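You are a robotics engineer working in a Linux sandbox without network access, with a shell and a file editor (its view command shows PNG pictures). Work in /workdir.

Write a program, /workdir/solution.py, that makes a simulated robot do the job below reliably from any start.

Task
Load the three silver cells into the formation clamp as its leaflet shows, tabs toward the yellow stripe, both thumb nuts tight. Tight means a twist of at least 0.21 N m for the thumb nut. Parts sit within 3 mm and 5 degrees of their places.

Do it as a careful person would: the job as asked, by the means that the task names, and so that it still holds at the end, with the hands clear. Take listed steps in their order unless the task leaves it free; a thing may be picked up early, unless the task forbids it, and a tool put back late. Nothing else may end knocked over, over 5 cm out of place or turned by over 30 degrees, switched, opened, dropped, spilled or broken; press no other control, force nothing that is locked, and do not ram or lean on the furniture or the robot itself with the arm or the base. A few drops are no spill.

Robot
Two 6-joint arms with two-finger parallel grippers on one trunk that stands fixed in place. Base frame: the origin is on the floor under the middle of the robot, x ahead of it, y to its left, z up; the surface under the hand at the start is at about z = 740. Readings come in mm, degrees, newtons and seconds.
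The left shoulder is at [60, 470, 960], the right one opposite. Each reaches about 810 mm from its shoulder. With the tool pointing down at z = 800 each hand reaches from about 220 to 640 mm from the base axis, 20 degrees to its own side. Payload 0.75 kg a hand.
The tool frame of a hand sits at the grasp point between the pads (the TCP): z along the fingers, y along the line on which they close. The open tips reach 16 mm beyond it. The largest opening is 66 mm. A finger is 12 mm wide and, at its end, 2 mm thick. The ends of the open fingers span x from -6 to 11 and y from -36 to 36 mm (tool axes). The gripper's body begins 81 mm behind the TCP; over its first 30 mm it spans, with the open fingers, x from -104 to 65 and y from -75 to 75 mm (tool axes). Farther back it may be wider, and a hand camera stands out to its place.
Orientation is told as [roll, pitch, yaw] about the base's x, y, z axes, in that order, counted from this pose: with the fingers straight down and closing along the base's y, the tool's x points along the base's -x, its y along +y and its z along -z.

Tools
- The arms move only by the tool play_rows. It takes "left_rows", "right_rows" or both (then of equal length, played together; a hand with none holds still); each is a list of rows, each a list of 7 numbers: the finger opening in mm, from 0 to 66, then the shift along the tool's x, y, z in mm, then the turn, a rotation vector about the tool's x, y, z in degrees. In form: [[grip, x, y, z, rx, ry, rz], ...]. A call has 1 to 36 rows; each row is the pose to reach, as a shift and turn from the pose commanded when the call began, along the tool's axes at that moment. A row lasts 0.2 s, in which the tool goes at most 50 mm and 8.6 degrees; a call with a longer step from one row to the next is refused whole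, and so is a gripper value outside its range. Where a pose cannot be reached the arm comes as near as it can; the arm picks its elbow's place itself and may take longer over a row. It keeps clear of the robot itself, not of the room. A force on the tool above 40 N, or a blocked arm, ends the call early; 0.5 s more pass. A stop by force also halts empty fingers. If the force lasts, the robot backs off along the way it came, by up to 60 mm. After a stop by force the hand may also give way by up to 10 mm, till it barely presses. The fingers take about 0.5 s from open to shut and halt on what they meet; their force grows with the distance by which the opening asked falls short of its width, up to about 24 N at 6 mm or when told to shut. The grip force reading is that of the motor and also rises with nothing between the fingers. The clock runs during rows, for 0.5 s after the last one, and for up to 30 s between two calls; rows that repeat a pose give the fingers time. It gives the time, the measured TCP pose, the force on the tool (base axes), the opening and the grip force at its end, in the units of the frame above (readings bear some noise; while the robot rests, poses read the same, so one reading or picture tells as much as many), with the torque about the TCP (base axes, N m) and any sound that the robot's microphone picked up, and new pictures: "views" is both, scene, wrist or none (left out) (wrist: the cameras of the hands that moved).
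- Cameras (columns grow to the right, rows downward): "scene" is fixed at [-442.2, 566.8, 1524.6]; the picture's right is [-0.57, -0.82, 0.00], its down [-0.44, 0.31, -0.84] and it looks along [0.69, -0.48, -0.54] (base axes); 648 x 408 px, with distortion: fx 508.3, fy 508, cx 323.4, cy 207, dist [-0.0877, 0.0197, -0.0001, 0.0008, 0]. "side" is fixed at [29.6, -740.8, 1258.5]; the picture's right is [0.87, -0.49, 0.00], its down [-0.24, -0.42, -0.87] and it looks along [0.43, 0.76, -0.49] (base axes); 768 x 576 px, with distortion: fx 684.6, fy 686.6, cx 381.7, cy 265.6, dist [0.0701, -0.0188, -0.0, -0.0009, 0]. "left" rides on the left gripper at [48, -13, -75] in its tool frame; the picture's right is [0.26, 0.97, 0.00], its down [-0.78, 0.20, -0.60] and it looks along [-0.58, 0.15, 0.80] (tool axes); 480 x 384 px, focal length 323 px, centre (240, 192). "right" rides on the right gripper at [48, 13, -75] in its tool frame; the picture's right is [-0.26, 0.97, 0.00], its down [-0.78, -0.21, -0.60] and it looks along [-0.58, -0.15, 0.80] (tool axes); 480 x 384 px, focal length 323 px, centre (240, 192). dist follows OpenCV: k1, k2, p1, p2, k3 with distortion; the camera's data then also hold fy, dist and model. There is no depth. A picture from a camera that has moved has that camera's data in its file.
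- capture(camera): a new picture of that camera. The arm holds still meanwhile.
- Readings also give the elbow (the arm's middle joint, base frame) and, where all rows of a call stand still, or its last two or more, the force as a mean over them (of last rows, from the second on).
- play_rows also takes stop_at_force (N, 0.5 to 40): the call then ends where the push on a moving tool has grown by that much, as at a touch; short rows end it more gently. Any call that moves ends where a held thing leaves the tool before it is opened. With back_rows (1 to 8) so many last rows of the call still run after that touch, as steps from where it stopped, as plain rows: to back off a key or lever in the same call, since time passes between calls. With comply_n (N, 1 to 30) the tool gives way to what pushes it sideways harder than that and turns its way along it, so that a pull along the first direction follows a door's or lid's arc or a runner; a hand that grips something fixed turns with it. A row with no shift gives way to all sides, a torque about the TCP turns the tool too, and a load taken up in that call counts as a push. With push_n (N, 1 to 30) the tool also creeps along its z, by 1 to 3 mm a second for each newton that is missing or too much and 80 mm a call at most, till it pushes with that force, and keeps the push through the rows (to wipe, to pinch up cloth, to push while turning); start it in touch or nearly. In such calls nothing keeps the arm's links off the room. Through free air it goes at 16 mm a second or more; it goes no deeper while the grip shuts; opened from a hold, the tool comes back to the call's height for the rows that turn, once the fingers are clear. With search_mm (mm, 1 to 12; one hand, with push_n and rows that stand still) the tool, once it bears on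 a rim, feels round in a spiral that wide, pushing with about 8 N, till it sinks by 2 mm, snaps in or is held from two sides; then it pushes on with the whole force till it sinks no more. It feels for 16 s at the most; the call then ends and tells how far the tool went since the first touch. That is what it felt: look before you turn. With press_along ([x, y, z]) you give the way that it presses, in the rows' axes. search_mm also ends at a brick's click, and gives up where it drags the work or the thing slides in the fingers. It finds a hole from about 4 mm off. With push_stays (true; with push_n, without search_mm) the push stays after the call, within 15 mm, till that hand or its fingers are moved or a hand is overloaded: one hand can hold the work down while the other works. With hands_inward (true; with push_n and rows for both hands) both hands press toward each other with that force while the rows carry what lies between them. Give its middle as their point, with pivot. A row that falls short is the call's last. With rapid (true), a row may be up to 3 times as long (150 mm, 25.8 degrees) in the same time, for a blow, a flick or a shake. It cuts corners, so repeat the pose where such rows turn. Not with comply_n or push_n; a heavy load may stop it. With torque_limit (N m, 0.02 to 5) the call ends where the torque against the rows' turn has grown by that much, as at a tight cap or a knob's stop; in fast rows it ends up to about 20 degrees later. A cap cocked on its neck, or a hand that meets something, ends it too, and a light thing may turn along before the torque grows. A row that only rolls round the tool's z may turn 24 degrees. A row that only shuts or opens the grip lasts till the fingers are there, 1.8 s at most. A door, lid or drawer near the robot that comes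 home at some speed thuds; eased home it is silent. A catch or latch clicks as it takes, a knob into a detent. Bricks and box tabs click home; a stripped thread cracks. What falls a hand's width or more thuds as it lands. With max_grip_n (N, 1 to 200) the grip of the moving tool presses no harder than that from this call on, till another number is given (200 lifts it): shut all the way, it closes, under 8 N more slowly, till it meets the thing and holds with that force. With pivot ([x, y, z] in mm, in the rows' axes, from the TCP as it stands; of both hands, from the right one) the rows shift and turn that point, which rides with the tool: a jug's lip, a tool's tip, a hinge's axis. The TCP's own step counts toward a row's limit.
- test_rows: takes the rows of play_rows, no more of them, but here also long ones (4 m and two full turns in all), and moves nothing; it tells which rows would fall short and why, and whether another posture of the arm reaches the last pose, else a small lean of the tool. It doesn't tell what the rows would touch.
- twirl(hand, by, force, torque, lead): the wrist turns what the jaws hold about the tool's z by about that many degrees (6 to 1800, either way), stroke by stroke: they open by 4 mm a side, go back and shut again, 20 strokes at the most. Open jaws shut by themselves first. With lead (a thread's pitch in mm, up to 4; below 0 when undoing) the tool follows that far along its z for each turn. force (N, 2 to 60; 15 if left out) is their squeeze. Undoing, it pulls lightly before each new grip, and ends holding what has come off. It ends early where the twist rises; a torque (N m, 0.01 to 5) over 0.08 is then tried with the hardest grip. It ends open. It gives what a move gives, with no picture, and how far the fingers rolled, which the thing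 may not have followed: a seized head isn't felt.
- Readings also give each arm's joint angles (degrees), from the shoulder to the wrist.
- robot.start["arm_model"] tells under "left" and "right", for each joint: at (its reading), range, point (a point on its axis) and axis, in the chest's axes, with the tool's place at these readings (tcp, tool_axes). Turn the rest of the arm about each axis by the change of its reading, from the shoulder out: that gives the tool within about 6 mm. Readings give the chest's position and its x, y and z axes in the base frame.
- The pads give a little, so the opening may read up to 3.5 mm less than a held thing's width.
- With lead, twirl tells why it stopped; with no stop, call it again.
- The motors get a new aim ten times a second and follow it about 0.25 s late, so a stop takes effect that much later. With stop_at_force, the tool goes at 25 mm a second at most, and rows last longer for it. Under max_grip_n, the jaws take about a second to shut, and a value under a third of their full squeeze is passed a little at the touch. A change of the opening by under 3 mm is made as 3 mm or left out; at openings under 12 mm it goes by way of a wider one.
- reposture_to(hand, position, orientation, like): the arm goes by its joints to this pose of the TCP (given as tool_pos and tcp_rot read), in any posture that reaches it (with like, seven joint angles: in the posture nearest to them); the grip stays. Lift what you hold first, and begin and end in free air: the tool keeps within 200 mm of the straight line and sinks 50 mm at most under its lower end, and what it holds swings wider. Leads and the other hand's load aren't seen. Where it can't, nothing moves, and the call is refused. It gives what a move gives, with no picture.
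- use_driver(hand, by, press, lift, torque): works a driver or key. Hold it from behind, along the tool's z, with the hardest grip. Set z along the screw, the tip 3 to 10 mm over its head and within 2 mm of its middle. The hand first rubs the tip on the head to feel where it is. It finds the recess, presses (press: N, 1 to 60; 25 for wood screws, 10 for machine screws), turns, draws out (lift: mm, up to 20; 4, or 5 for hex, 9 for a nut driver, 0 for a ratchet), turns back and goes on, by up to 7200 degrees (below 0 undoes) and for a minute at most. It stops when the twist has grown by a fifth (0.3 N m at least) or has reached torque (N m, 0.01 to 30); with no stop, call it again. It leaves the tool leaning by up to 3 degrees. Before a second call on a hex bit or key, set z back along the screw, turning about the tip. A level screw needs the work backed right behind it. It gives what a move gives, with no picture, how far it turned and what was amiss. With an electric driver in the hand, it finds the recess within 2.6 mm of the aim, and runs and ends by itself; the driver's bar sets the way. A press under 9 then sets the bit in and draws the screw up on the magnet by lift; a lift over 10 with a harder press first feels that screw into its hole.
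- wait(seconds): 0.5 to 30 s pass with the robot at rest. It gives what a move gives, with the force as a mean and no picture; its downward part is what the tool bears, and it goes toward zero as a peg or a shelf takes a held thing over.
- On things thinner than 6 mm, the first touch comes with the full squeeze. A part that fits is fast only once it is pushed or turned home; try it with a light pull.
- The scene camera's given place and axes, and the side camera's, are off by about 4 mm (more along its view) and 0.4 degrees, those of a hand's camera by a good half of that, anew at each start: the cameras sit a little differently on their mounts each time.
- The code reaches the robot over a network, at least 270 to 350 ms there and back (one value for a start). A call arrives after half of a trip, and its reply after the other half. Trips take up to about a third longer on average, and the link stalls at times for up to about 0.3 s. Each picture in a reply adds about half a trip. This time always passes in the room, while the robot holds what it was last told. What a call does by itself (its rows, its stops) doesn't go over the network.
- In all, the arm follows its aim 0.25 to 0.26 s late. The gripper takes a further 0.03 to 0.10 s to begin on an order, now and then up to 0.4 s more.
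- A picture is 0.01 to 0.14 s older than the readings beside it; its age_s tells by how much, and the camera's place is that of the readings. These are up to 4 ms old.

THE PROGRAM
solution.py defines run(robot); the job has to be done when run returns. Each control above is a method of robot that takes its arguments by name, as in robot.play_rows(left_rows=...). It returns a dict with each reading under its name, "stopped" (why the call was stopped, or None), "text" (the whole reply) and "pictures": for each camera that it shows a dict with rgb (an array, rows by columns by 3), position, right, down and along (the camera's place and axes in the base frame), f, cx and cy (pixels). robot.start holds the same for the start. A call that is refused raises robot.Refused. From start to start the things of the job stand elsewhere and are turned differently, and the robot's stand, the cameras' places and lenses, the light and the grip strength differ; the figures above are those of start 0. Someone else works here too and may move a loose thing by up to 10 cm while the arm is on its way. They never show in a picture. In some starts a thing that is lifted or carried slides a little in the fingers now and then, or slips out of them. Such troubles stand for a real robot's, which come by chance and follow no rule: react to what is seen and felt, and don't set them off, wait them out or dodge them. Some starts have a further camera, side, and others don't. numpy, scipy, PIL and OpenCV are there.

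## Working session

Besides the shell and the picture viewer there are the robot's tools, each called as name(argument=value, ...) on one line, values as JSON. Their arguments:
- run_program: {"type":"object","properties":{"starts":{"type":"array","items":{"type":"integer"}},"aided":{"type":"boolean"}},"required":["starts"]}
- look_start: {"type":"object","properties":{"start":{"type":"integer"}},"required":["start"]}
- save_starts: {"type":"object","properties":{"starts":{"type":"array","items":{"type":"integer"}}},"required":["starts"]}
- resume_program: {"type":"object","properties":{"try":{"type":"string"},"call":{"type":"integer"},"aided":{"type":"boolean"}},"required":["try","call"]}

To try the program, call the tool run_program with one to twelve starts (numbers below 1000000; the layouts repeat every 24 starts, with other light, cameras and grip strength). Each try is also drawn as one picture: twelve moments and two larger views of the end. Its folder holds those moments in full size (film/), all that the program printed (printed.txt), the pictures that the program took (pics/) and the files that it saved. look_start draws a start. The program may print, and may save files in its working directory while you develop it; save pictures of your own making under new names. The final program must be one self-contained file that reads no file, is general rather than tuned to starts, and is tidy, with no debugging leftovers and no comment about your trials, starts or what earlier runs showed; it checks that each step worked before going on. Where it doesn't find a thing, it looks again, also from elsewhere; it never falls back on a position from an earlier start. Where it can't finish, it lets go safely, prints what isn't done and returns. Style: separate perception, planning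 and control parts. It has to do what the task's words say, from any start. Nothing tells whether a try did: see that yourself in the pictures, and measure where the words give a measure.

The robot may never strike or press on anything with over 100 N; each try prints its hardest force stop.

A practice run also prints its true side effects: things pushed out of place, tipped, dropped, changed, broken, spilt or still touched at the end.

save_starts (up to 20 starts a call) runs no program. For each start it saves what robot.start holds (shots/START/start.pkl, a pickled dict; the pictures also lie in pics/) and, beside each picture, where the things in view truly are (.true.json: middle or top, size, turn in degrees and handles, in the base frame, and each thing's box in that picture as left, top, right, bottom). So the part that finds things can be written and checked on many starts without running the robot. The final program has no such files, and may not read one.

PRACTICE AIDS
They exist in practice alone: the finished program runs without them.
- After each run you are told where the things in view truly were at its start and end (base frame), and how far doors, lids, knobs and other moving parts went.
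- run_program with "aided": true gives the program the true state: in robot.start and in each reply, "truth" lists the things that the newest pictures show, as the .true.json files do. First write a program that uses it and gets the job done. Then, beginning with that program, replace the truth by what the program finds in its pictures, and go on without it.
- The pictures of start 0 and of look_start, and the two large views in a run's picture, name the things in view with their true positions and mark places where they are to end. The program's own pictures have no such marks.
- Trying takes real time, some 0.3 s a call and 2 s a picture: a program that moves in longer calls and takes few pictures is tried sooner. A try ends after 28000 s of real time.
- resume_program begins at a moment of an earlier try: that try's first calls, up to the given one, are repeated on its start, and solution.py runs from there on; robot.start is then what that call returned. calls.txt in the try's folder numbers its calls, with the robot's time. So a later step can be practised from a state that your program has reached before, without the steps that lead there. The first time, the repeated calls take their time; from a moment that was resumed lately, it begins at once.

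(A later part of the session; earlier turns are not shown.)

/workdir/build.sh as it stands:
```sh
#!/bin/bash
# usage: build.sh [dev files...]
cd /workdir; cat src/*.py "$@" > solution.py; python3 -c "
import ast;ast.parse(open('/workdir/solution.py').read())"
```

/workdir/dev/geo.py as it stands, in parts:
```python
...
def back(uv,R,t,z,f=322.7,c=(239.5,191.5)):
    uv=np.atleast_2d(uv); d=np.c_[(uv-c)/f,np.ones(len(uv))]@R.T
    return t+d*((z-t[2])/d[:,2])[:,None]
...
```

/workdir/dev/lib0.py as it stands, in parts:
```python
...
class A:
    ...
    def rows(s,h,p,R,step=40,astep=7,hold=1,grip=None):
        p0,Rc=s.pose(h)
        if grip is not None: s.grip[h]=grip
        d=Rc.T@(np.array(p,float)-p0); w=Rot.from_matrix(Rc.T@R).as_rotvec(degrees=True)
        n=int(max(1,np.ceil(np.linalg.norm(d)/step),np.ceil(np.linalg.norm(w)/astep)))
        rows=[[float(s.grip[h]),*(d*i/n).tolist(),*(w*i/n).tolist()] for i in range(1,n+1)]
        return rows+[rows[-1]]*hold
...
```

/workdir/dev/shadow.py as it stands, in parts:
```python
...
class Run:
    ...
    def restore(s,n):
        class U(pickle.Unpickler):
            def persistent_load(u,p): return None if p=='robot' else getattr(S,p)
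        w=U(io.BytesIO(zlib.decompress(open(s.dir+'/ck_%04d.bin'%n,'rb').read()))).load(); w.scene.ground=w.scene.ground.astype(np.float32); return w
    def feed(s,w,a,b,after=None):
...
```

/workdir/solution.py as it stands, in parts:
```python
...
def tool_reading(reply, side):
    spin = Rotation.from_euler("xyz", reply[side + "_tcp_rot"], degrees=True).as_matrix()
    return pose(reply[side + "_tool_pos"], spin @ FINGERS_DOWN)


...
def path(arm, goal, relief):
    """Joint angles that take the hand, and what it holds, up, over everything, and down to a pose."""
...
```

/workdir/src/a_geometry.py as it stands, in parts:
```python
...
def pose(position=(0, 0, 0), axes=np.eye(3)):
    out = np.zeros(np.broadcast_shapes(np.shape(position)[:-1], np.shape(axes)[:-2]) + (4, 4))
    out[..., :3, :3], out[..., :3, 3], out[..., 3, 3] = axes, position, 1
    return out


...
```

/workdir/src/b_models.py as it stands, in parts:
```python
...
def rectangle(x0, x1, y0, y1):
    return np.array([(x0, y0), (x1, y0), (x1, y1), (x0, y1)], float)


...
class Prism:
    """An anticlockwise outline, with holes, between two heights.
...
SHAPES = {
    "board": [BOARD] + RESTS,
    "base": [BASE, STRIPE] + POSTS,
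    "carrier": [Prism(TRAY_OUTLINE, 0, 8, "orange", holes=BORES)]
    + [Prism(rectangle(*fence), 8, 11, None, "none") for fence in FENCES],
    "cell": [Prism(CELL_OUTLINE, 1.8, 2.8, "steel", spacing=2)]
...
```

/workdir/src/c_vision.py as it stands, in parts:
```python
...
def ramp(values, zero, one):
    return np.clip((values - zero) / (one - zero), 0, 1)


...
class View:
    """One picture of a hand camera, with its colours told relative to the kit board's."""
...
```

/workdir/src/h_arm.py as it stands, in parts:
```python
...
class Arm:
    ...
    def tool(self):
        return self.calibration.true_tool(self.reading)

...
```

```bash
cd /workdir; awk -F'[][/]' '$2>=289' runs/029_start12/log.txt | grep -v "TEXT\|glide" | cut -c1-260 | head -40; python3 - <<'EOF'
import pickle
L=pickle.load(open('/workdir/runs/029_start12/calls.pkl','rb'))
for i in (129,130,131,132,135,136,137,138,208,209,210,213,214,215):
    n,kw,r=L[i]; print(i,n,len(kw.get('right_rows',[])),kw.get('right_rows',[[0]])[-1][0],r['right_wrist_torque'],r['right_joint angles'][-1],r['right_gripper_width'])
EOF
```

```text
[289/49] look r (-4 70 98) corr 0.1 -0.1 0.2 boa 45/46 bas 28/42 pla 26/34 bar 25/25 nut 91/93 | bas(-2.7 0.2 0.0 y0.0 t0.5) pla(-2.1 -0.2 50.9 y0.6 t0.0) nut(-2.5 71.0 91.0 y0.0 t0.1)
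[289/49] ST post 90.9 (-2.5 71.0 91.0 y0.0 t0.1) [([433.0, -8.0, 847.0], -128.0, 0), ([434.0, -148.0, 846.0], -169.0, 0), ([420.0, -78.0, 800.0], -90.0, 0)]
[291/49] align True [-0.3, -1.3, -1.3] [-1.3, 1.8, 0.1] (2 calls)
[292/49] set_grip (0, 200) -> 28.8 f=24.9 (1 calls)
[293/49] STOPPED play_rows stopped in row 19 (right hand): the torque grew by the amount asked; the commanded pose is now the measured one
[293/49] !!! SETBACK the right arm was stopped: stopped in row 19 (right hand): the torque grew by the amount asked; the commanded pose is now the measured one
[293/49] screw (90, 0.13, 30) -> 89 True tips [-4.2, 0.0, 4.7] M=[0.25, -0.16, 0.08] open 28.5 (1 calls)
[294/49] set_grip (46.0,) -> 46.5 f=0.0 (1 calls)
[296/50] look r (-4 66 92) corr -0.1 -0.3 0.3 boa 45/46 bas 32/40 pla 29/39 bar 30/30 nut 92/93 | bas(-2.8 0.3 0.0 y0.0 t0.5) pla(-2.2 -0.1 50.9 y0.6 t0.0) bar(-1.5 0.5 83.1 y0.2 t0.8) nut(-2.4 71.1 91.1 y0.0 t0.1)
[296/50] ST post 90.5 (-2.4 71.1 91.1 y0.0 t0.1) [([433.0, -8.0, 847.0], -128.0, 0), ([434.0, -148.0, 846.0], -169.0, 0), ([420.0, -78.0, 800.0], -90.0, 0)]
[297/50] align True [0.2, -0.6, 0.1] [-0.6, 1.5, 0.3] (1 calls)
[298/50] set_grip (0, 200) -> 28.8 f=25.0 (1 calls)
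[299/50] screw (25, 0.25, 8) -> 24 False tips [0.7, 2.0, 5.7] M=[0.05, 0.14, 0.24] open 28.5 (1 calls)
[301/50] set_grip (46.0,) -> 46.5 f=0.1 (1 calls)
[303/51] look r (-3 74 97) corr 0.0 -0.3 0.2 boa 45/45 bas 26/36 pla 22/25 bar 22/22 nut 86/93 | bas(-2.9 0.3 0.0 y-0.0 t0.5) nut(-2.4 71.1 91.0 y0.0 t0.1)
[303/51] ST post 90.5 (-2.4 71.1 91.0 y0.0 t0.1) [([433.0, -8.0, 847.0], -128.0, 0), ([434.0, -148.0, 846.0], -169.0, 0), ([420.0, -78.0, 800.0], -90.0, 0)]
[304/51] align True [0.0, 1.0, -0.6] [-0.0, 1.3, 0.4] (1 calls)
[305/51] set_grip (0, 200) -> 28.8 f=25.1 (1 calls)
[306/51] STOPPED play_rows stopped in row 16 (right hand): the held thing left the tool; the commanded pose is now the measured one
[306/51] !!! SETBACK something slipped out of the right hand
[307/51] set_grip (46.0,) -> 46.2 f=0.1 (1 calls)
[308/51] stroke_for ('right', '(-2.4 71.7 113.4 y90.0 t170.0)', 90)
[310/52] look r (-3 70 118) corr 0.2 0.0 0.1 boa 52/52 bas 4/44 pla 0/23 bar 1/19 nut 7/93 | 
[312/53] look r (-1 72 107) corr 0.0 0.0 0.0 boa 50/51 bas 4/44 pla 0/22 bar 0/18 nut 15/93 | 
[312/53] !!! SETBACK a nut is not on its post
[314/53] set_grip (46.0,) -> 46.5 f=1.2 (1 calls)
[315/53] stroke_for ('right', '(-2.9 70.9 112.9 y90.0 t170.0)', 90)
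[317/54] look r (-3 71 118) corr 0.2 -0.0 -0.1 boa 51/52 bas 5/42 pla 0/21 bar 1/18 nut 13/93 | 
[319/55] look r (-2 72 107) corr 0.0 0.1 0.1 boa 49/50 bas 4/35 pla 0/24 bar 0/20 nut 15/93 | 
[319/55] !!! SETBACK a nut is not on its post
[320/55] set_grip (46.0,) -> 46.8 f=1.0 (1 calls)
[321/55] stroke_for ('right', '(-2.9 70.9 112.9 y90.0 t170.0)', 90)
[323/56] look r (-3 70 113) corr 0.0 0.0 -0.2 boa 49/50 bas 4/47 pla 0/27 bar 1/20 nut 16/93 | 
[325/57] look r (-2 70 107) corr 0.0 0.1 0.2 boa 51/51 bas 4/37 pla 0/27 bar 0/21 nut 13/93 | 
[325/57] !!! SETBACK a nut is not on its post
[327/57] set_grip (46.0,) -> 46.8 f=0.9 (1 calls)
[328/57] !!! SETBACK a nut could not be turned
[328/57] Traceback (most recent call last):
129 play_rows 4 0.0 [-0.13, 0.12, -0.07] -153.8 28.5
130 play_rows 29 0.0 [-0.22, 0.0, -0.11] -132.3 28.5
131 play_rows 3 46.0 [-0.11, 0.03, -0.07] -132.9 46.5
132 play_rows 8 46.0 [0.03, -0.08, -0.13] -155.1 46.5
135 play_rows 4 0.0 [-0.4, 0.09, 0.14] -154.6 29.0
136 play_rows 20 0.0 [-0.24, 0.2, 0.45] -130.1 28.5
137 play_rows 2 0.0 [0.18, -0.1, 0.28] -130.0 28.5
138 play_rows 3 46.0 [-0.18, 0.08, 0.02] -129.8 45.5
208 play_rows 4 0.0 [-0.01, -0.06, -0.05] -44.1 28.5
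209 play_rows 19 0.0 [-0.08, -0.05, -0.21] -29.8 28.5
210 play_rows 3 46.0 [-0.16, 0.1, -0.06] -30.4 46.5
213 play_rows 4 0.0 [-0.01, -0.16, -0.12] -45.0 29.0
214 play_rows 20 0.0 [-0.05, 0.08, 0.35] -19.1 28.5
215 play_rows 2 0.0 [0.17, -0.29, -0.17] -19.1 28.5
```

```bash
cd /workdir; ./build.sh; python3 - <<'EOF'
import pickle,sys,numpy as np
sys.path.insert(0,'/workdir')
from solution import *
for run in ('029','027','026'):
  L=pickle.load(open('/workdir/runs/%s_start12/calls.pkl'%run,'rb'))
  out=[];back=[]
  for i,(n,kw,r) in enumerate(L):
    if n!='play_rows': continue
    T=tool_reading(r,'right'); t6=np.dot(r['right_wrist_torque'],-T[:3,2])
    if 'torque_limit' in kw:
        T0=tool_reading(L[i-1][2],'right')
        out.append('%d:%s%.2f(from %.2f)'%(i,'H' if kw['torque_limit']>.2 else '',t6,np.dot(L[i-1][2]['right_wrist_torque'],-T0[:3,2]))+('S' if r['stopped'] else ''))
    elif kw['right_rows'][-1][0]==46 and abs(kw['right_rows'][-1][6])>15: back.append('%.2f'%t6)
  print(run,' '.join(out)); print('back',' '.join(back))
EOF
```

```text
Traceback (most recent call last):
  File "<stdin>", line 11, in <module>
  File "/workdir/solution.py", line 824, in tool_reading
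    spin = Rotation.from_euler("xyz", reply[side + "_tcp_rot"], degrees=True).as_matrix()
                                      ~~~~~^^^^^^^^^^^^^^^^^^^
KeyError: 'right_tcp_rot'
```

```bash
cd /workdir; python3 - <<'EOF'
import pickle,sys,numpy as np
sys.path.insert(0,'/workdir')
from solution import *
for run in ('029','027','026'):
  L=pickle.load(open('/workdir/runs/%s_start12/calls.pkl'%run,'rb'))
  out=[];back=[];prev=0
  for i,(n,kw,r) in enumerate(L):
    if n!='play_rows': continue
    T=tool_reading(r,'right'); t6=np.dot(r['right_wrist_torque'],-T[:3,2])
    if 'torque_limit' in kw:
        out.append('%d:%s%.2f(%.2f)'%(i,'H' if kw['torque_limit']>.2 else '',t6,prev)+('S' if r['stopped'] else ''))
    elif kw['right_rows'][-1][0]==46 and abs(kw['right_rows'][-1][6])>15: back.append('%.2f'%t6)
    prev=t6
  print(run,' '.join(out)); print('back',' '.join(back))
EOF
```

```text
029 18:H0.17(0.06) 31:0.16(-0.00) 36:0.17(-0.08) 42:0.14(-0.03) 47:0.21(-0.14) 56:0.12(0.03) 62:0.21(-0.07) 67:0.13(-0.02) 75:0.14(-0.05) 81:0.14(-0.04) 86:0.11(0.01) 92:0.16(0.09) 97:0.18(-0.08) 105:0.19(-0.18) 112:0.17(-0.03) 118:0.20(-0.04) 125:0.18(0.10) 130:-0.12(-0.08)S 136:H0.42(0.12) 142:-0.13(-0.00)S 149:H-0.14(-0.10)S 160:0.16(-0.06) 168:0.15(-0.05) 175:0.12(-0.09) 181:0.23(-0.09) 188:0.15(0.06) 195:0.11(-0.03) 203:0.27(0.13) 209:-0.19(-0.03)S 214:H0.32(-0.07) 221:-0.13(0.13)S 227:H0.49(0.09) 234:-0.19(0.10)S 240:H0.36(0.10) 248:-0.12(0.08)S 255:H0.46(-0.01) 261:-0.16(-0.08)S 268:H0.45(0.10) 275:-0.15(-0.04)S 285:H0.32(-0.07) 293:0.06(0.07)S 299:H0.19(-0.10) 306:0.09(0.26)S
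back -0.08 -0.12 -0.10 -0.15 -0.06 -0.05 -0.10 -0.09 -0.08 -0.06 -0.10 -0.07 -0.08 -0.08 -0.06 -0.07 -0.06 -0.12 -0.16 -0.15 -0.15 0.07 -0.11 -0.08 -0.08 -0.08 -0.11 -0.11 -0.05 -0.08 -0.08 -0.16 -0.11 -0.09 -0.14 -0.07 -0.08 -0.11 -0.08 -0.11
027 20:H0.11(0.04) 37:0.11(0.13) 43:0.12(-0.14) 51:0.17(-0.02) 58:0.14(0.09) 64:0.14(-0.03) 71:0.15(0.01) 80:0.14(-0.05) 87:0.07(-0.16) 94:0.09(0.08) 102:0.11(0.10) 109:0.09(-0.06) 115:0.06(0.08) 121:0.12(0.08) 130:0.08(-0.10) 139:0.10(0.04) 147:0.10(0.06) 169:H0.10(-0.07) 184:0.13(-0.07)
back -0.11 -0.11 -0.11 -0.07 -0.08 -0.05 -0.09 -0.08 -0.08 -0.13 -0.08 -0.11 -0.09 -0.08 -0.09 -0.07 -0.12 -0.10 -0.06
026 25:H0.15(-0.08) 27:H0.06(0.15) 29:H0.09(0.06)
back 
```

```bash
cd /workdir; for r in 021_start12 021_start11 027_start12 028_start12 029_start12; do echo $r; stat -c '%y %n' runs/$r/solution.py runs/$r/ov_001.jpg runs/$r/log.txt runs/$r/film.png | cut -c12-19,36-; done; tail -3 runs/029_start12/calls.txt | cut -c1-200; python3 - <<'EOF'
import pickle
L=pickle.load(open('/workdir/runs/029_start12/calls.pkl','rb'))
print([x for x in L[212][2]['truth'] if 'thumb' in str(x)])
print(L[136][2]['text'])
EOF
nproc; uptime
```

```text
021_start12
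02:51:31 runs/021_start12/solution.py
02:51:41 runs/021_start12/ov_001.jpg
03:12:58 runs/021_start12/log.txt
00:00:00 runs/021_start12/film.png
021_start11
02:51:30 runs/021_start11/solution.py
02:51:43 runs/021_start11/ov_001.jpg
03:14:29 runs/021_start11/log.txt
00:00:00 runs/021_start11/film.png
027_start12
06:48:33 runs/027_start12/solution.py
06:48:42 runs/027_start12/ov_001.jpg
07:06:55 runs/027_start12/log.txt
00:00:00 runs/027_start12/film.png
028_start12
09:08:04 runs/028_start12/solution.py
09:59:44 runs/028_start12/ov_001.jpg
10:08:15 runs/028_start12/log.txt
00:00:00 runs/028_start12/film.png
029_start12
11:16:41 runs/029_start12/solution.py
12:03:31 runs/029_start12/ov_001.jpg
12:50:38 runs/029_start12/log.txt
00:00:00 runs/029_start12/film.png
836 2144.9 s play_rows
837 2146.4 s play_rows
838 2148.9 s play_rows
[{'name': 'thumb nut', 'centre': [433.0, -8.0, 847.0], 'size': [30.0, 30.0, 14.0], 'yaw': -116.0, 'tilt': 0, 'foot_top_z': [840.0, 854.0]}, {'name': 'thumb nut', 'centre': [434.0, -148.0, 846.0], 'size': [30.0, 30.0, 14.0], 'yaw': -170.0, 'tilt': 0, 'foot_top_z': [839.0, 853.0]}]
time_s: 1702.3
left_tool_pos: [286.1, 387.3, 1026.5]
left_tcp_rot: [0.6, 1.5, -1.6]
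left_wrist_force: [0.5, 0.0, -0.1]
left_wrist_torque: [0.01, 0.02, -0.03]
left_gripper_width: 66.0
left_grip_force: 0.1
left_joint angles: [20.2, -21.0, 0.0, 117.7, -0.1, 84.9, 18.5]
left_elbow: [10.9, 487.8, 1260.9]
right_tool_pos: [429.5, -146.3, 860.9]
right_tcp_rot: [-4.6, -2.7, 167.0]
right_wrist_force: [9.0, 6.7, 2.7]
right_wrist_torque: [-0.24, 0.2, 0.45]
right_gripper_width: 28.5
right_grip_force: 23.9
right_joint angles: [39.2, 32.1, 0.0, 82.0, 5.5, 63.9, -130.1]
right_elbow: [223.0, -337.0, 1182.1]
right joints allow a turn about the tool's z of: [300.0, -40.0]
chest position: [-0.2, 0.1, 959.8]
chest axes: [[1.0, 0.0, 0.0001], [0.0, 1.0, 0.0], [-0.0001, 0.0, 1.0]]
2
 12:55:22 up 15:26,  0 users,  load average: 0.04, 0.01, 0.00
```

View /workdir/runs/029_start12/film.png

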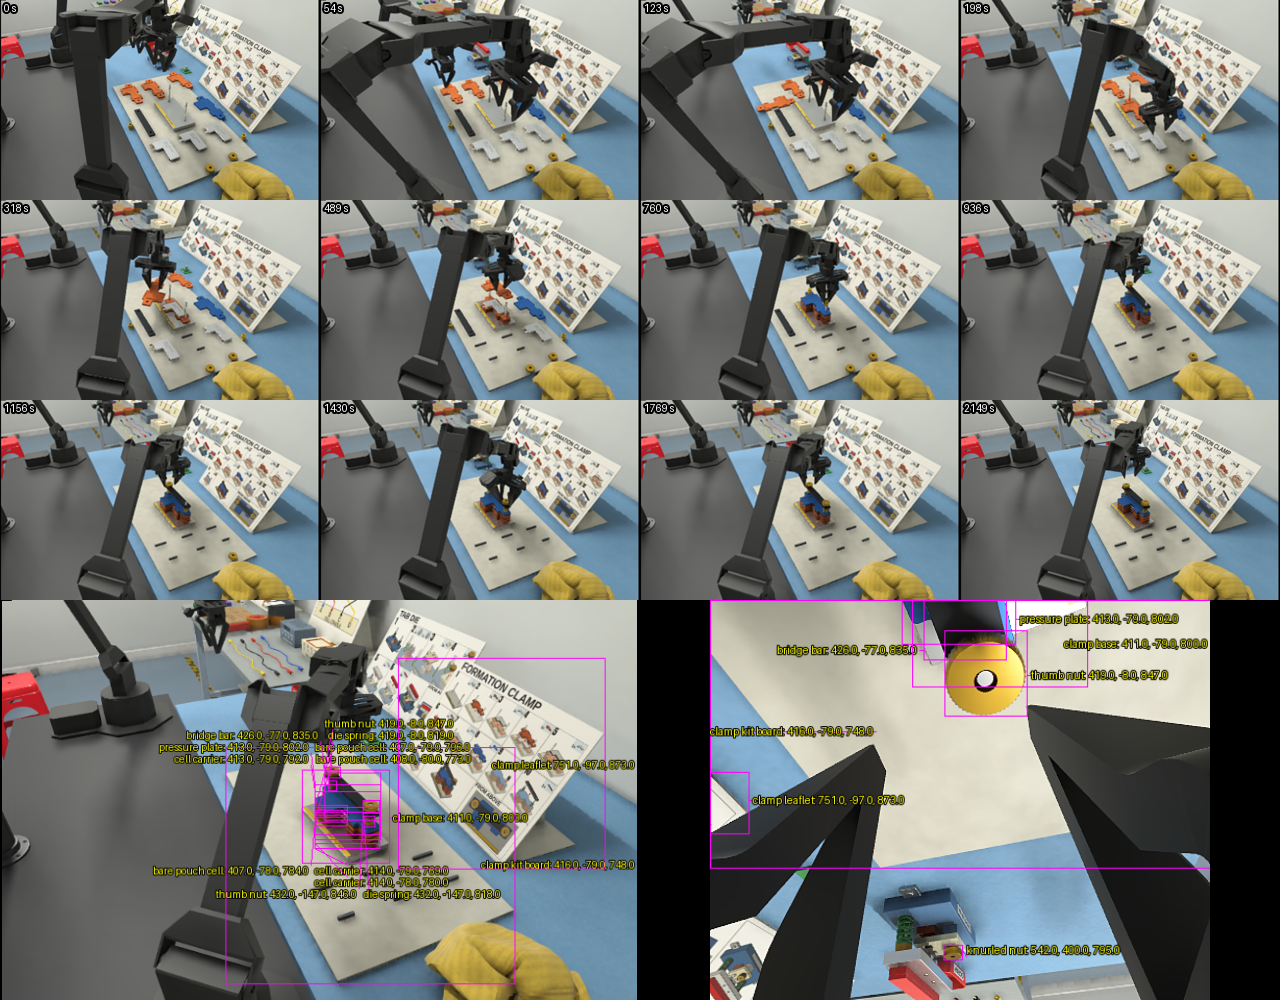

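```bash
cd /workdir; ls runs/029_start12/film start0 start0/pics; python3 - <<'EOF'
import pickle
L=pickle.load(open('/workdir/runs/029_start12/calls.pkl','rb'))
for i in (23,152,156,303):
    caps=[k for k in range(i+1) if L[k][0]=='capture']; k=caps[-1]
    print(k)
    for x in L[k][2]['truth']:
        if x['centre'][2]>760 and x['centre'][1]<100 and x['centre'][0]<500: print('  ',{a:b for a,b in x.items()})
L=pickle.load(open('/workdir/runs/023_start12/calls.pkl','rb'))
print([[(x['centre'][2],x['yaw']) for x in r.get('truth',[]) if 'thumb' in x['name'] and x['centre'][2]>800] for n,k,r in L if n=='capture'])
EOF
```

```text
runs/029_start12/film:
00_0s.png
01_54s.png
02_123s.png
03_198s.png
04_318s.png
05_489s.png
06_760s.png
07_936s.png
08_1156s.png
09_1430s.png
10_1769s.png
11_2149s.png

start0:
pics

start0/pics:
000_left.json
000_left.png
000_right.json
000_right.png
000_scene.json
000_scene.png
000_side.json
000_side.png
23
   {'name': 'cell carrier', 'centre': [423.0, -78.0, 769.0], 'size': [172.0, 76.0, 11.0], 'yaw': -89.0, 'tilt': 0, 'foot_top_z': [763.0, 774.0]}
   {'name': 'bare pouch cell', 'centre': [416.0, -77.0, 785.0], 'size': [98.0, 74.0, 4.0], 'yaw': -89.0, 'tilt': 0, 'foot_top_z': [783.0, 787.0]}
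   {'name': 'cell carrier', 'centre': [423.0, -77.0, 781.0], 'size': [172.0, 76.0, 11.0], 'yaw': -89.0, 'tilt': 0, 'foot_top_z': [775.0, 786.0]}
   {'name': 'bare pouch cell', 'centre': [417.0, -79.0, 773.0], 'size': [98.0, 74.0, 4.0], 'yaw': -89.0, 'tilt': 0, 'foot_top_z': [771.0, 775.0]}
   {'name': 'cell carrier', 'centre': [422.0, -78.0, 793.0], 'size': [172.0, 76.0, 11.0], 'yaw': -89.0, 'tilt': 0, 'foot_top_z': [787.0, 799.0]}
   {'name': 'bare pouch cell', 'centre': [416.0, -77.0, 797.0], 'size': [98.0, 74.0, 4.0], 'yaw': -89.0, 'tilt': 0, 'foot_top_z': [795.0, 800.0]}
   {'name': 'pressure plate', 'centre': [422.0, -78.0, 804.0], 'size': [172.0, 76.0, 8.0], 'yaw': -89.0, 'tilt': 0, 'foot_top_z': [799.0, 808.0]}
   {'name': 'die spring', 'centre': [433.0, -8.0, 820.0], 'size': [18.0, 17.0, 25.0], 'yaw': 104.0, 'tilt': 0, 'foot_top_z': [807.0, 832.0]}
   {'name': 'die spring', 'centre': [436.0, -147.0, 820.0], 'size': [18.0, 17.0, 25.0], 'yaw': -14.0, 'tilt': 0, 'foot_top_z': [808.0, 833.0]}
   {'name': 'bridge bar', 'centre': [435.0, -77.0, 837.0], 'size': [172.0, 24.0, 8.0], 'yaw': -89.0, 'tilt': 0, 'foot_top_z': [832.0, 841.0]}
   {'name': 'thumb nut', 'centre': [433.0, -7.0, 849.0], 'size': [30.0, 30.0, 14.0], 'yaw': 165.0, 'tilt': 0, 'foot_top_z': [842.0, 856.0]}
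   {'name': 'thumb nut', 'centre': [436.0, -147.0, 854.0], 'size': [30.0, 30.0, 14.0], 'yaw': 77.0, 'tilt': 0, 'foot_top_z': [847.0, 861.0]}
   {'name': 'clamp base', 'centre': [420.0, -78.0, 800.0], 'size': [190.0, 96.0, 104.0], 'yaw': -89.0, 'tilt': 0, 'foot_top_z': [748.0, 852.0]}
145
   {'name': 'cell carrier', 'centre': [422.0, -79.0, 769.0], 'size': [172.0, 76.0, 11.0], 'yaw': -90.0, 'tilt': 0, 'foot_top_z': [763.0, 774.0]}
   {'name': 'bare pouch cell', 'centre': [416.0, -77.0, 785.0], 'size': [98.0, 74.0, 4.0], 'yaw': -89.0, 'tilt': 1, 'foot_top_z': [782.0, 788.0]}
   {'name': 'cell carrier', 'centre': [422.0, -78.0, 781.0], 'size': [172.0, 76.0, 11.0], 'yaw': -89.0, 'tilt': 1, 'foot_top_z': [774.0, 787.0]}
   {'name': 'bare pouch cell', 'centre': [416.0, -79.0, 773.0], 'size': [98.0, 74.0, 4.0], 'yaw': -90.0, 'tilt': 0, 'foot_top_z': [771.0, 775.0]}
   {'name': 'cell carrier', 'centre': [421.0, -78.0, 793.0], 'size': [172.0, 76.0, 11.0], 'yaw': -89.0, 'tilt': 1, 'foot_top_z': [785.0, 800.0]}
   {'name': 'bare pouch cell', 'centre': [415.0, -78.0, 797.0], 'size': [98.0, 74.0, 4.0], 'yaw': -89.0, 'tilt': 1, 'foot_top_z': [794.0, 800.0]}
   {'name': 'pressure plate', 'centre': [422.0, -79.0, 803.0], 'size': [172.0, 76.0, 8.0], 'yaw': -89.0, 'tilt': 1, 'foot_top_z': [797.0, 809.0]}
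   {'name': 'die spring', 'centre': [433.0, -9.0, 821.0], 'size': [18.0, 17.0, 25.0], 'yaw': 103.0, 'tilt': 1, 'foot_top_z': [808.0, 834.0]}
   {'name': 'die spring', 'centre': [435.0, -148.0, 818.0], 'size': [18.0, 17.0, 25.0], 'yaw': -14.0, 'tilt': 1, 'foot_top_z': [805.0, 831.0]}
   {'name': 'bridge bar', 'centre': [434.0, -78.0, 836.0], 'size': [172.0, 24.0, 8.0], 'yaw': -89.0, 'tilt': 1, 'foot_top_z': [830.0, 842.0]}
   {'name': 'thumb nut', 'centre': [433.0, -8.0, 849.0], 'size': [30.0, 30.0, 14.0], 'yaw': 164.0, 'tilt': 0, 'foot_top_z': [842.0, 856.0]}
   {'name': 'thumb nut', 'centre': [434.0, -148.0, 846.0], 'size': [30.0, 30.0, 14.0], 'yaw': -169.0, 'tilt': 0, 'foot_top_z': [839.0, 853.0]}
   {'name': 'clamp base', 'centre': [420.0, -79.0, 800.0], 'size': [190.0, 96.0, 104.0], 'yaw': -89.0, 'tilt': 0, 'foot_top_z': [748.0, 852.0]}
156
   {'name': 'cell carrier', 'centre': [422.0, -79.0, 769.0], 'size': [172.0, 76.0, 11.0], 'yaw': -90.0, 'tilt': 0, 'foot_top_z': [763.0, 774.0]}
   {'name': 'bare pouch cell', 'centre': [416.0, -77.0, 785.0], 'size': [98.0, 74.0, 4.0], 'yaw': -89.0, 'tilt': 1, 'foot_top_z': [782.0, 788.0]}
   {'name': 'cell carrier', 'centre': [422.0, -78.0, 781.0], 'size': [172.0, 76.0, 11.0], 'yaw': -89.0, 'tilt': 1, 'foot_top_z': [774.0, 787.0]}
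   {'name': 'bare pouch cell', 'centre': [416.0, -79.0, 773.0], 'size': [98.0, 74.0, 4.0], 'yaw': -90.0, 'tilt': 0, 'foot_top_z': [771.0, 775.0]}
   {'name': 'cell carrier', 'centre': [421.0, -78.0, 793.0], 'size': [172.0, 76.0, 11.0], 'yaw': -89.0, 'tilt': 1, 'foot_top_z': [785.0, 800.0]}
   {'name': 'bare pouch cell', 'centre': [415.0, -78.0, 797.0], 'size': [98.0, 74.0, 4.0], 'yaw': -89.0, 'tilt': 1, 'foot_top_z': [794.0, 800.0]}
   {'name': 'pressure plate', 'centre': [422.0, -79.0, 803.0], 'size': [172.0, 76.0, 8.0], 'yaw': -89.0, 'tilt': 1, 'foot_top_z': [797.0, 809.0]}
   {'name': 'die spring', 'centre': [433.0, -9.0, 821.0], 'size': [18.0, 17.0, 25.0], 'yaw': 103.0, 'tilt': 1, 'foot_top_z': [808.0, 834.0]}
   {'name': 'die spring', 'centre': [435.0, -148.0, 818.0], 'size': [18.0, 17.0, 25.0], 'yaw': -14.0, 'tilt': 1, 'foot_top_z': [805.0, 831.0]}
   {'name': 'bridge bar', 'centre': [434.0, -78.0, 836.0], 'size': [172.0, 24.0, 8.0], 'yaw': -89.0, 'tilt': 1, 'foot_top_z': [830.0, 842.0]}
   {'name': 'thumb nut', 'centre': [433.0, -8.0, 849.0], 'size': [30.0, 30.0, 14.0], 'yaw': 164.0, 'tilt': 0, 'foot_top_z': [842.0, 856.0]}
   {'name': 'thumb nut', 'centre': [434.0, -148.0, 846.0], 'size': [30.0, 30.0, 14.0], 'yaw': -170.0, 'tilt': 0, 'foot_top_z': [839.0, 853.0]}
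   {'name': 'clamp base', 'centre': [420.0, -79.0, 800.0], 'size': [190.0, 96.0, 104.0], 'yaw': -89.0, 'tilt': 0, 'foot_top_z': [748.0, 852.0]}
303
   {'name': 'cell carrier', 'centre': [422.0, -78.0, 769.0], 'size': [172.0, 76.0, 11.0], 'yaw': -90.0, 'tilt': 0, 'foot_top_z': [763.0, 774.0]}
   {'name': 'bare pouch cell', 'centre': [416.0, -77.0, 784.0], 'size': [98.0, 74.0, 4.0], 'yaw': -89.0, 'tilt': 0, 'foot_top_z': [782.0, 787.0]}
   {'name': 'cell carrier', 'centre': [422.0, -78.0, 780.0], 'size': [172.0, 76.0, 11.0], 'yaw': -89.0, 'tilt': 0, 'foot_top_z': [774.0, 786.0]}
   {'name': 'bare pouch cell', 'centre': [416.0, -79.0, 773.0], 'size': [98.0, 74.0, 4.0], 'yaw': -90.0, 'tilt': 0, 'foot_top_z': [770.0, 775.0]}
   {'name': 'cell carrier', 'centre': [422.0, -78.0, 792.0], 'size': [172.0, 76.0, 11.0], 'yaw': -89.0, 'tilt': 0, 'foot_top_z': [786.0, 798.0]}
   {'name': 'bare pouch cell', 'centre': [415.0, -78.0, 796.0], 'size': [98.0, 74.0, 4.0], 'yaw': -89.0, 'tilt': 0, 'foot_top_z': [794.0, 799.0]}
   {'name': 'pressure plate', 'centre': [422.0, -78.0, 802.0], 'size': [172.0, 76.0, 8.0], 'yaw': -89.0, 'tilt': 0, 'foot_top_z': [798.0, 807.0]}
   {'name': 'die spring', 'centre': [433.0, -8.0, 819.0], 'size': [18.0, 17.0, 25.0], 'yaw': 103.0, 'tilt': 0, 'foot_top_z': [807.0, 832.0]}
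   {'name': 'die spring', 'centre': [435.0, -147.0, 818.0], 'size': [18.0, 17.0, 25.0], 'yaw': -14.0, 'tilt': 0, 'foot_top_z': [806.0, 831.0]}
   {'name': 'bridge bar', 'centre': [434.0, -78.0, 835.0], 'size': [172.0, 24.0, 8.0], 'yaw': -90.0, 'tilt': 0, 'foot_top_z': [831.0, 840.0]}
   {'name': 'thumb nut', 'centre': [433.0, -8.0, 847.0], 'size': [30.0, 30.0, 14.0], 'yaw': -128.0, 'tilt': 0, 'foot_top_z': [840.0, 854.0]}
   {'name': 'thumb nut', 'centre': [434.0, -148.0, 846.0], 'size': [30.0, 30.0, 14.0], 'yaw': -169.0, 'tilt': 0, 'foot_top_z': [839.0, 853.0]}
   {'name': 'clamp base', 'centre': [420.0, -78.0, 800.0], 'size': [190.0, 96.0, 104.0], 'yaw': -90.0, 'tilt': 0, 'foot_top_z': [748.0, 852.0]}
[[(854.0, 40.0)], [(854.0, -84.0)], [(853.0, 156.0)], [(853.0, 36.0)], [(853.0, -85.0)], [(852.0, 155.0)], [(852.0, 35.0)], [(851.0, -85.0)], [(851.0, 154.0)], [(850.0, 34.0)], [(850.0, -86.0)], [(850.0, 154.0)], [(849.0, 33.0)], [(849.0, -86.0)], [(848.0, 153.0)], [(848.0, 33.0)], [(848.0, -88.0)], [(847.0, 152.0)], [(847.0, 32.0)], [(846.0, -87.0)], [(846.0, 153.0)], [(845.0, 34.0)], [(845.0, -11.0)], [(845.0, -12.0)]]
```

```bash
cd /workdir; cat > dev/t_base.py <<'EOF'
import sys; sys.path.insert(0,'/workdir/dev')
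from shadow import *
import importlib
def trial(tag,top,stripe,paint):
    S.SHAPES['base']=[Prism(rectangle(-62,34,-95,95),0,top,'steel','top'),Prism(rectangle(*stripe),top,top+.01,paint,'top')]+S.POSTS
    for run,ck,a,b in (('029_start12',510,0,30),('021_start11',None,0,0),('021_start1',None,0,0)):
        R=Run(run)
        if ck is None:
            ck=int(sorted(glob.glob(R.dir+'/ck_*'))[0][-8:-4]); a,b=ck,ck+70
        w=R.restore(ck); rows=[]
        if run.startswith('021'): w.scene.parts=[]
        def rec(i,arm,v):
            base=w.scene.base
            if base.expected>60: rows.append((base.matched,base.expected,base.pose[2,3],(arm.tool@S.TIPS)[2,3]))
        R.feed(w,a,b,rec); r=np.array(rows); print(tag,run,len(r),r.mean(0).round(2))
mp=S.View.match_paint
def match(self,name):
    if name=='stripe': return ramp(self.blue,-0.08,-0.33)*ramp(self.blue+1.6*self.red,0.05,-0.15)
    return mp(self,name)
S.View.match_paint=match
trial('14 y',14,(-61,-52,-90,90),'yellow')
trial('14 s',14,(-61,-52,-90,90),'stripe')
trial('15 s',15,(-61,-52,-90,90),'stripe')
trial('15 s2',15,(-60.5,-51.5,-90,90),'stripe')
EOF
time python3 dev/t_base.py; grep -h "SETBACK" runs/02[01]*/log.txt | cut -d']' -f2 | sort | uniq -c
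```

```text
14 y 029_start12 6 [ 38.67 129.67   0.43 105.45]
14 y 021_start11 13 [ 57.15 226.92   0.03  73.77]
14 y 021_start1 7 [ 28.57 180.57   0.06  71.49]
14 s 029_start12 6 [ 58.67 127.67   0.29 105.6 ]
14 s 021_start11 13 [ 57.62 227.23   0.03  73.75]
14 s 021_start1 7 [ 28.57 180.43   0.06  71.49]
15 s 029_start12 6 [ 57.83 126.67   0.13 105.67]
15 s 021_start11 13 [ 57.62 230.23   0.01  74.06]
15 s 021_start1 7 [ 28.43 180.43   0.04  71.57]
15 s2 029_start12 6 [ 58.33 127.5    0.26 105.6 ]
15 s2 021_start11 13 [ 58.23 230.15   0.02  73.86]
15 s2 021_start1 7 [ 28.29 180.     0.04  71.58]
      1  !!! SETBACK cannot yet put back
      2  !!! SETBACK something slipped out of the left hand
      1  !!! SETBACK the right arm was stopped: stopped in row 10 (right hand): the force on the tool passed its limit at 47 N (the readings are from after the stop); the commanded pose is now the measured one
real	0m14.768s
user	0m14.804s
sys	0m0.118s
```

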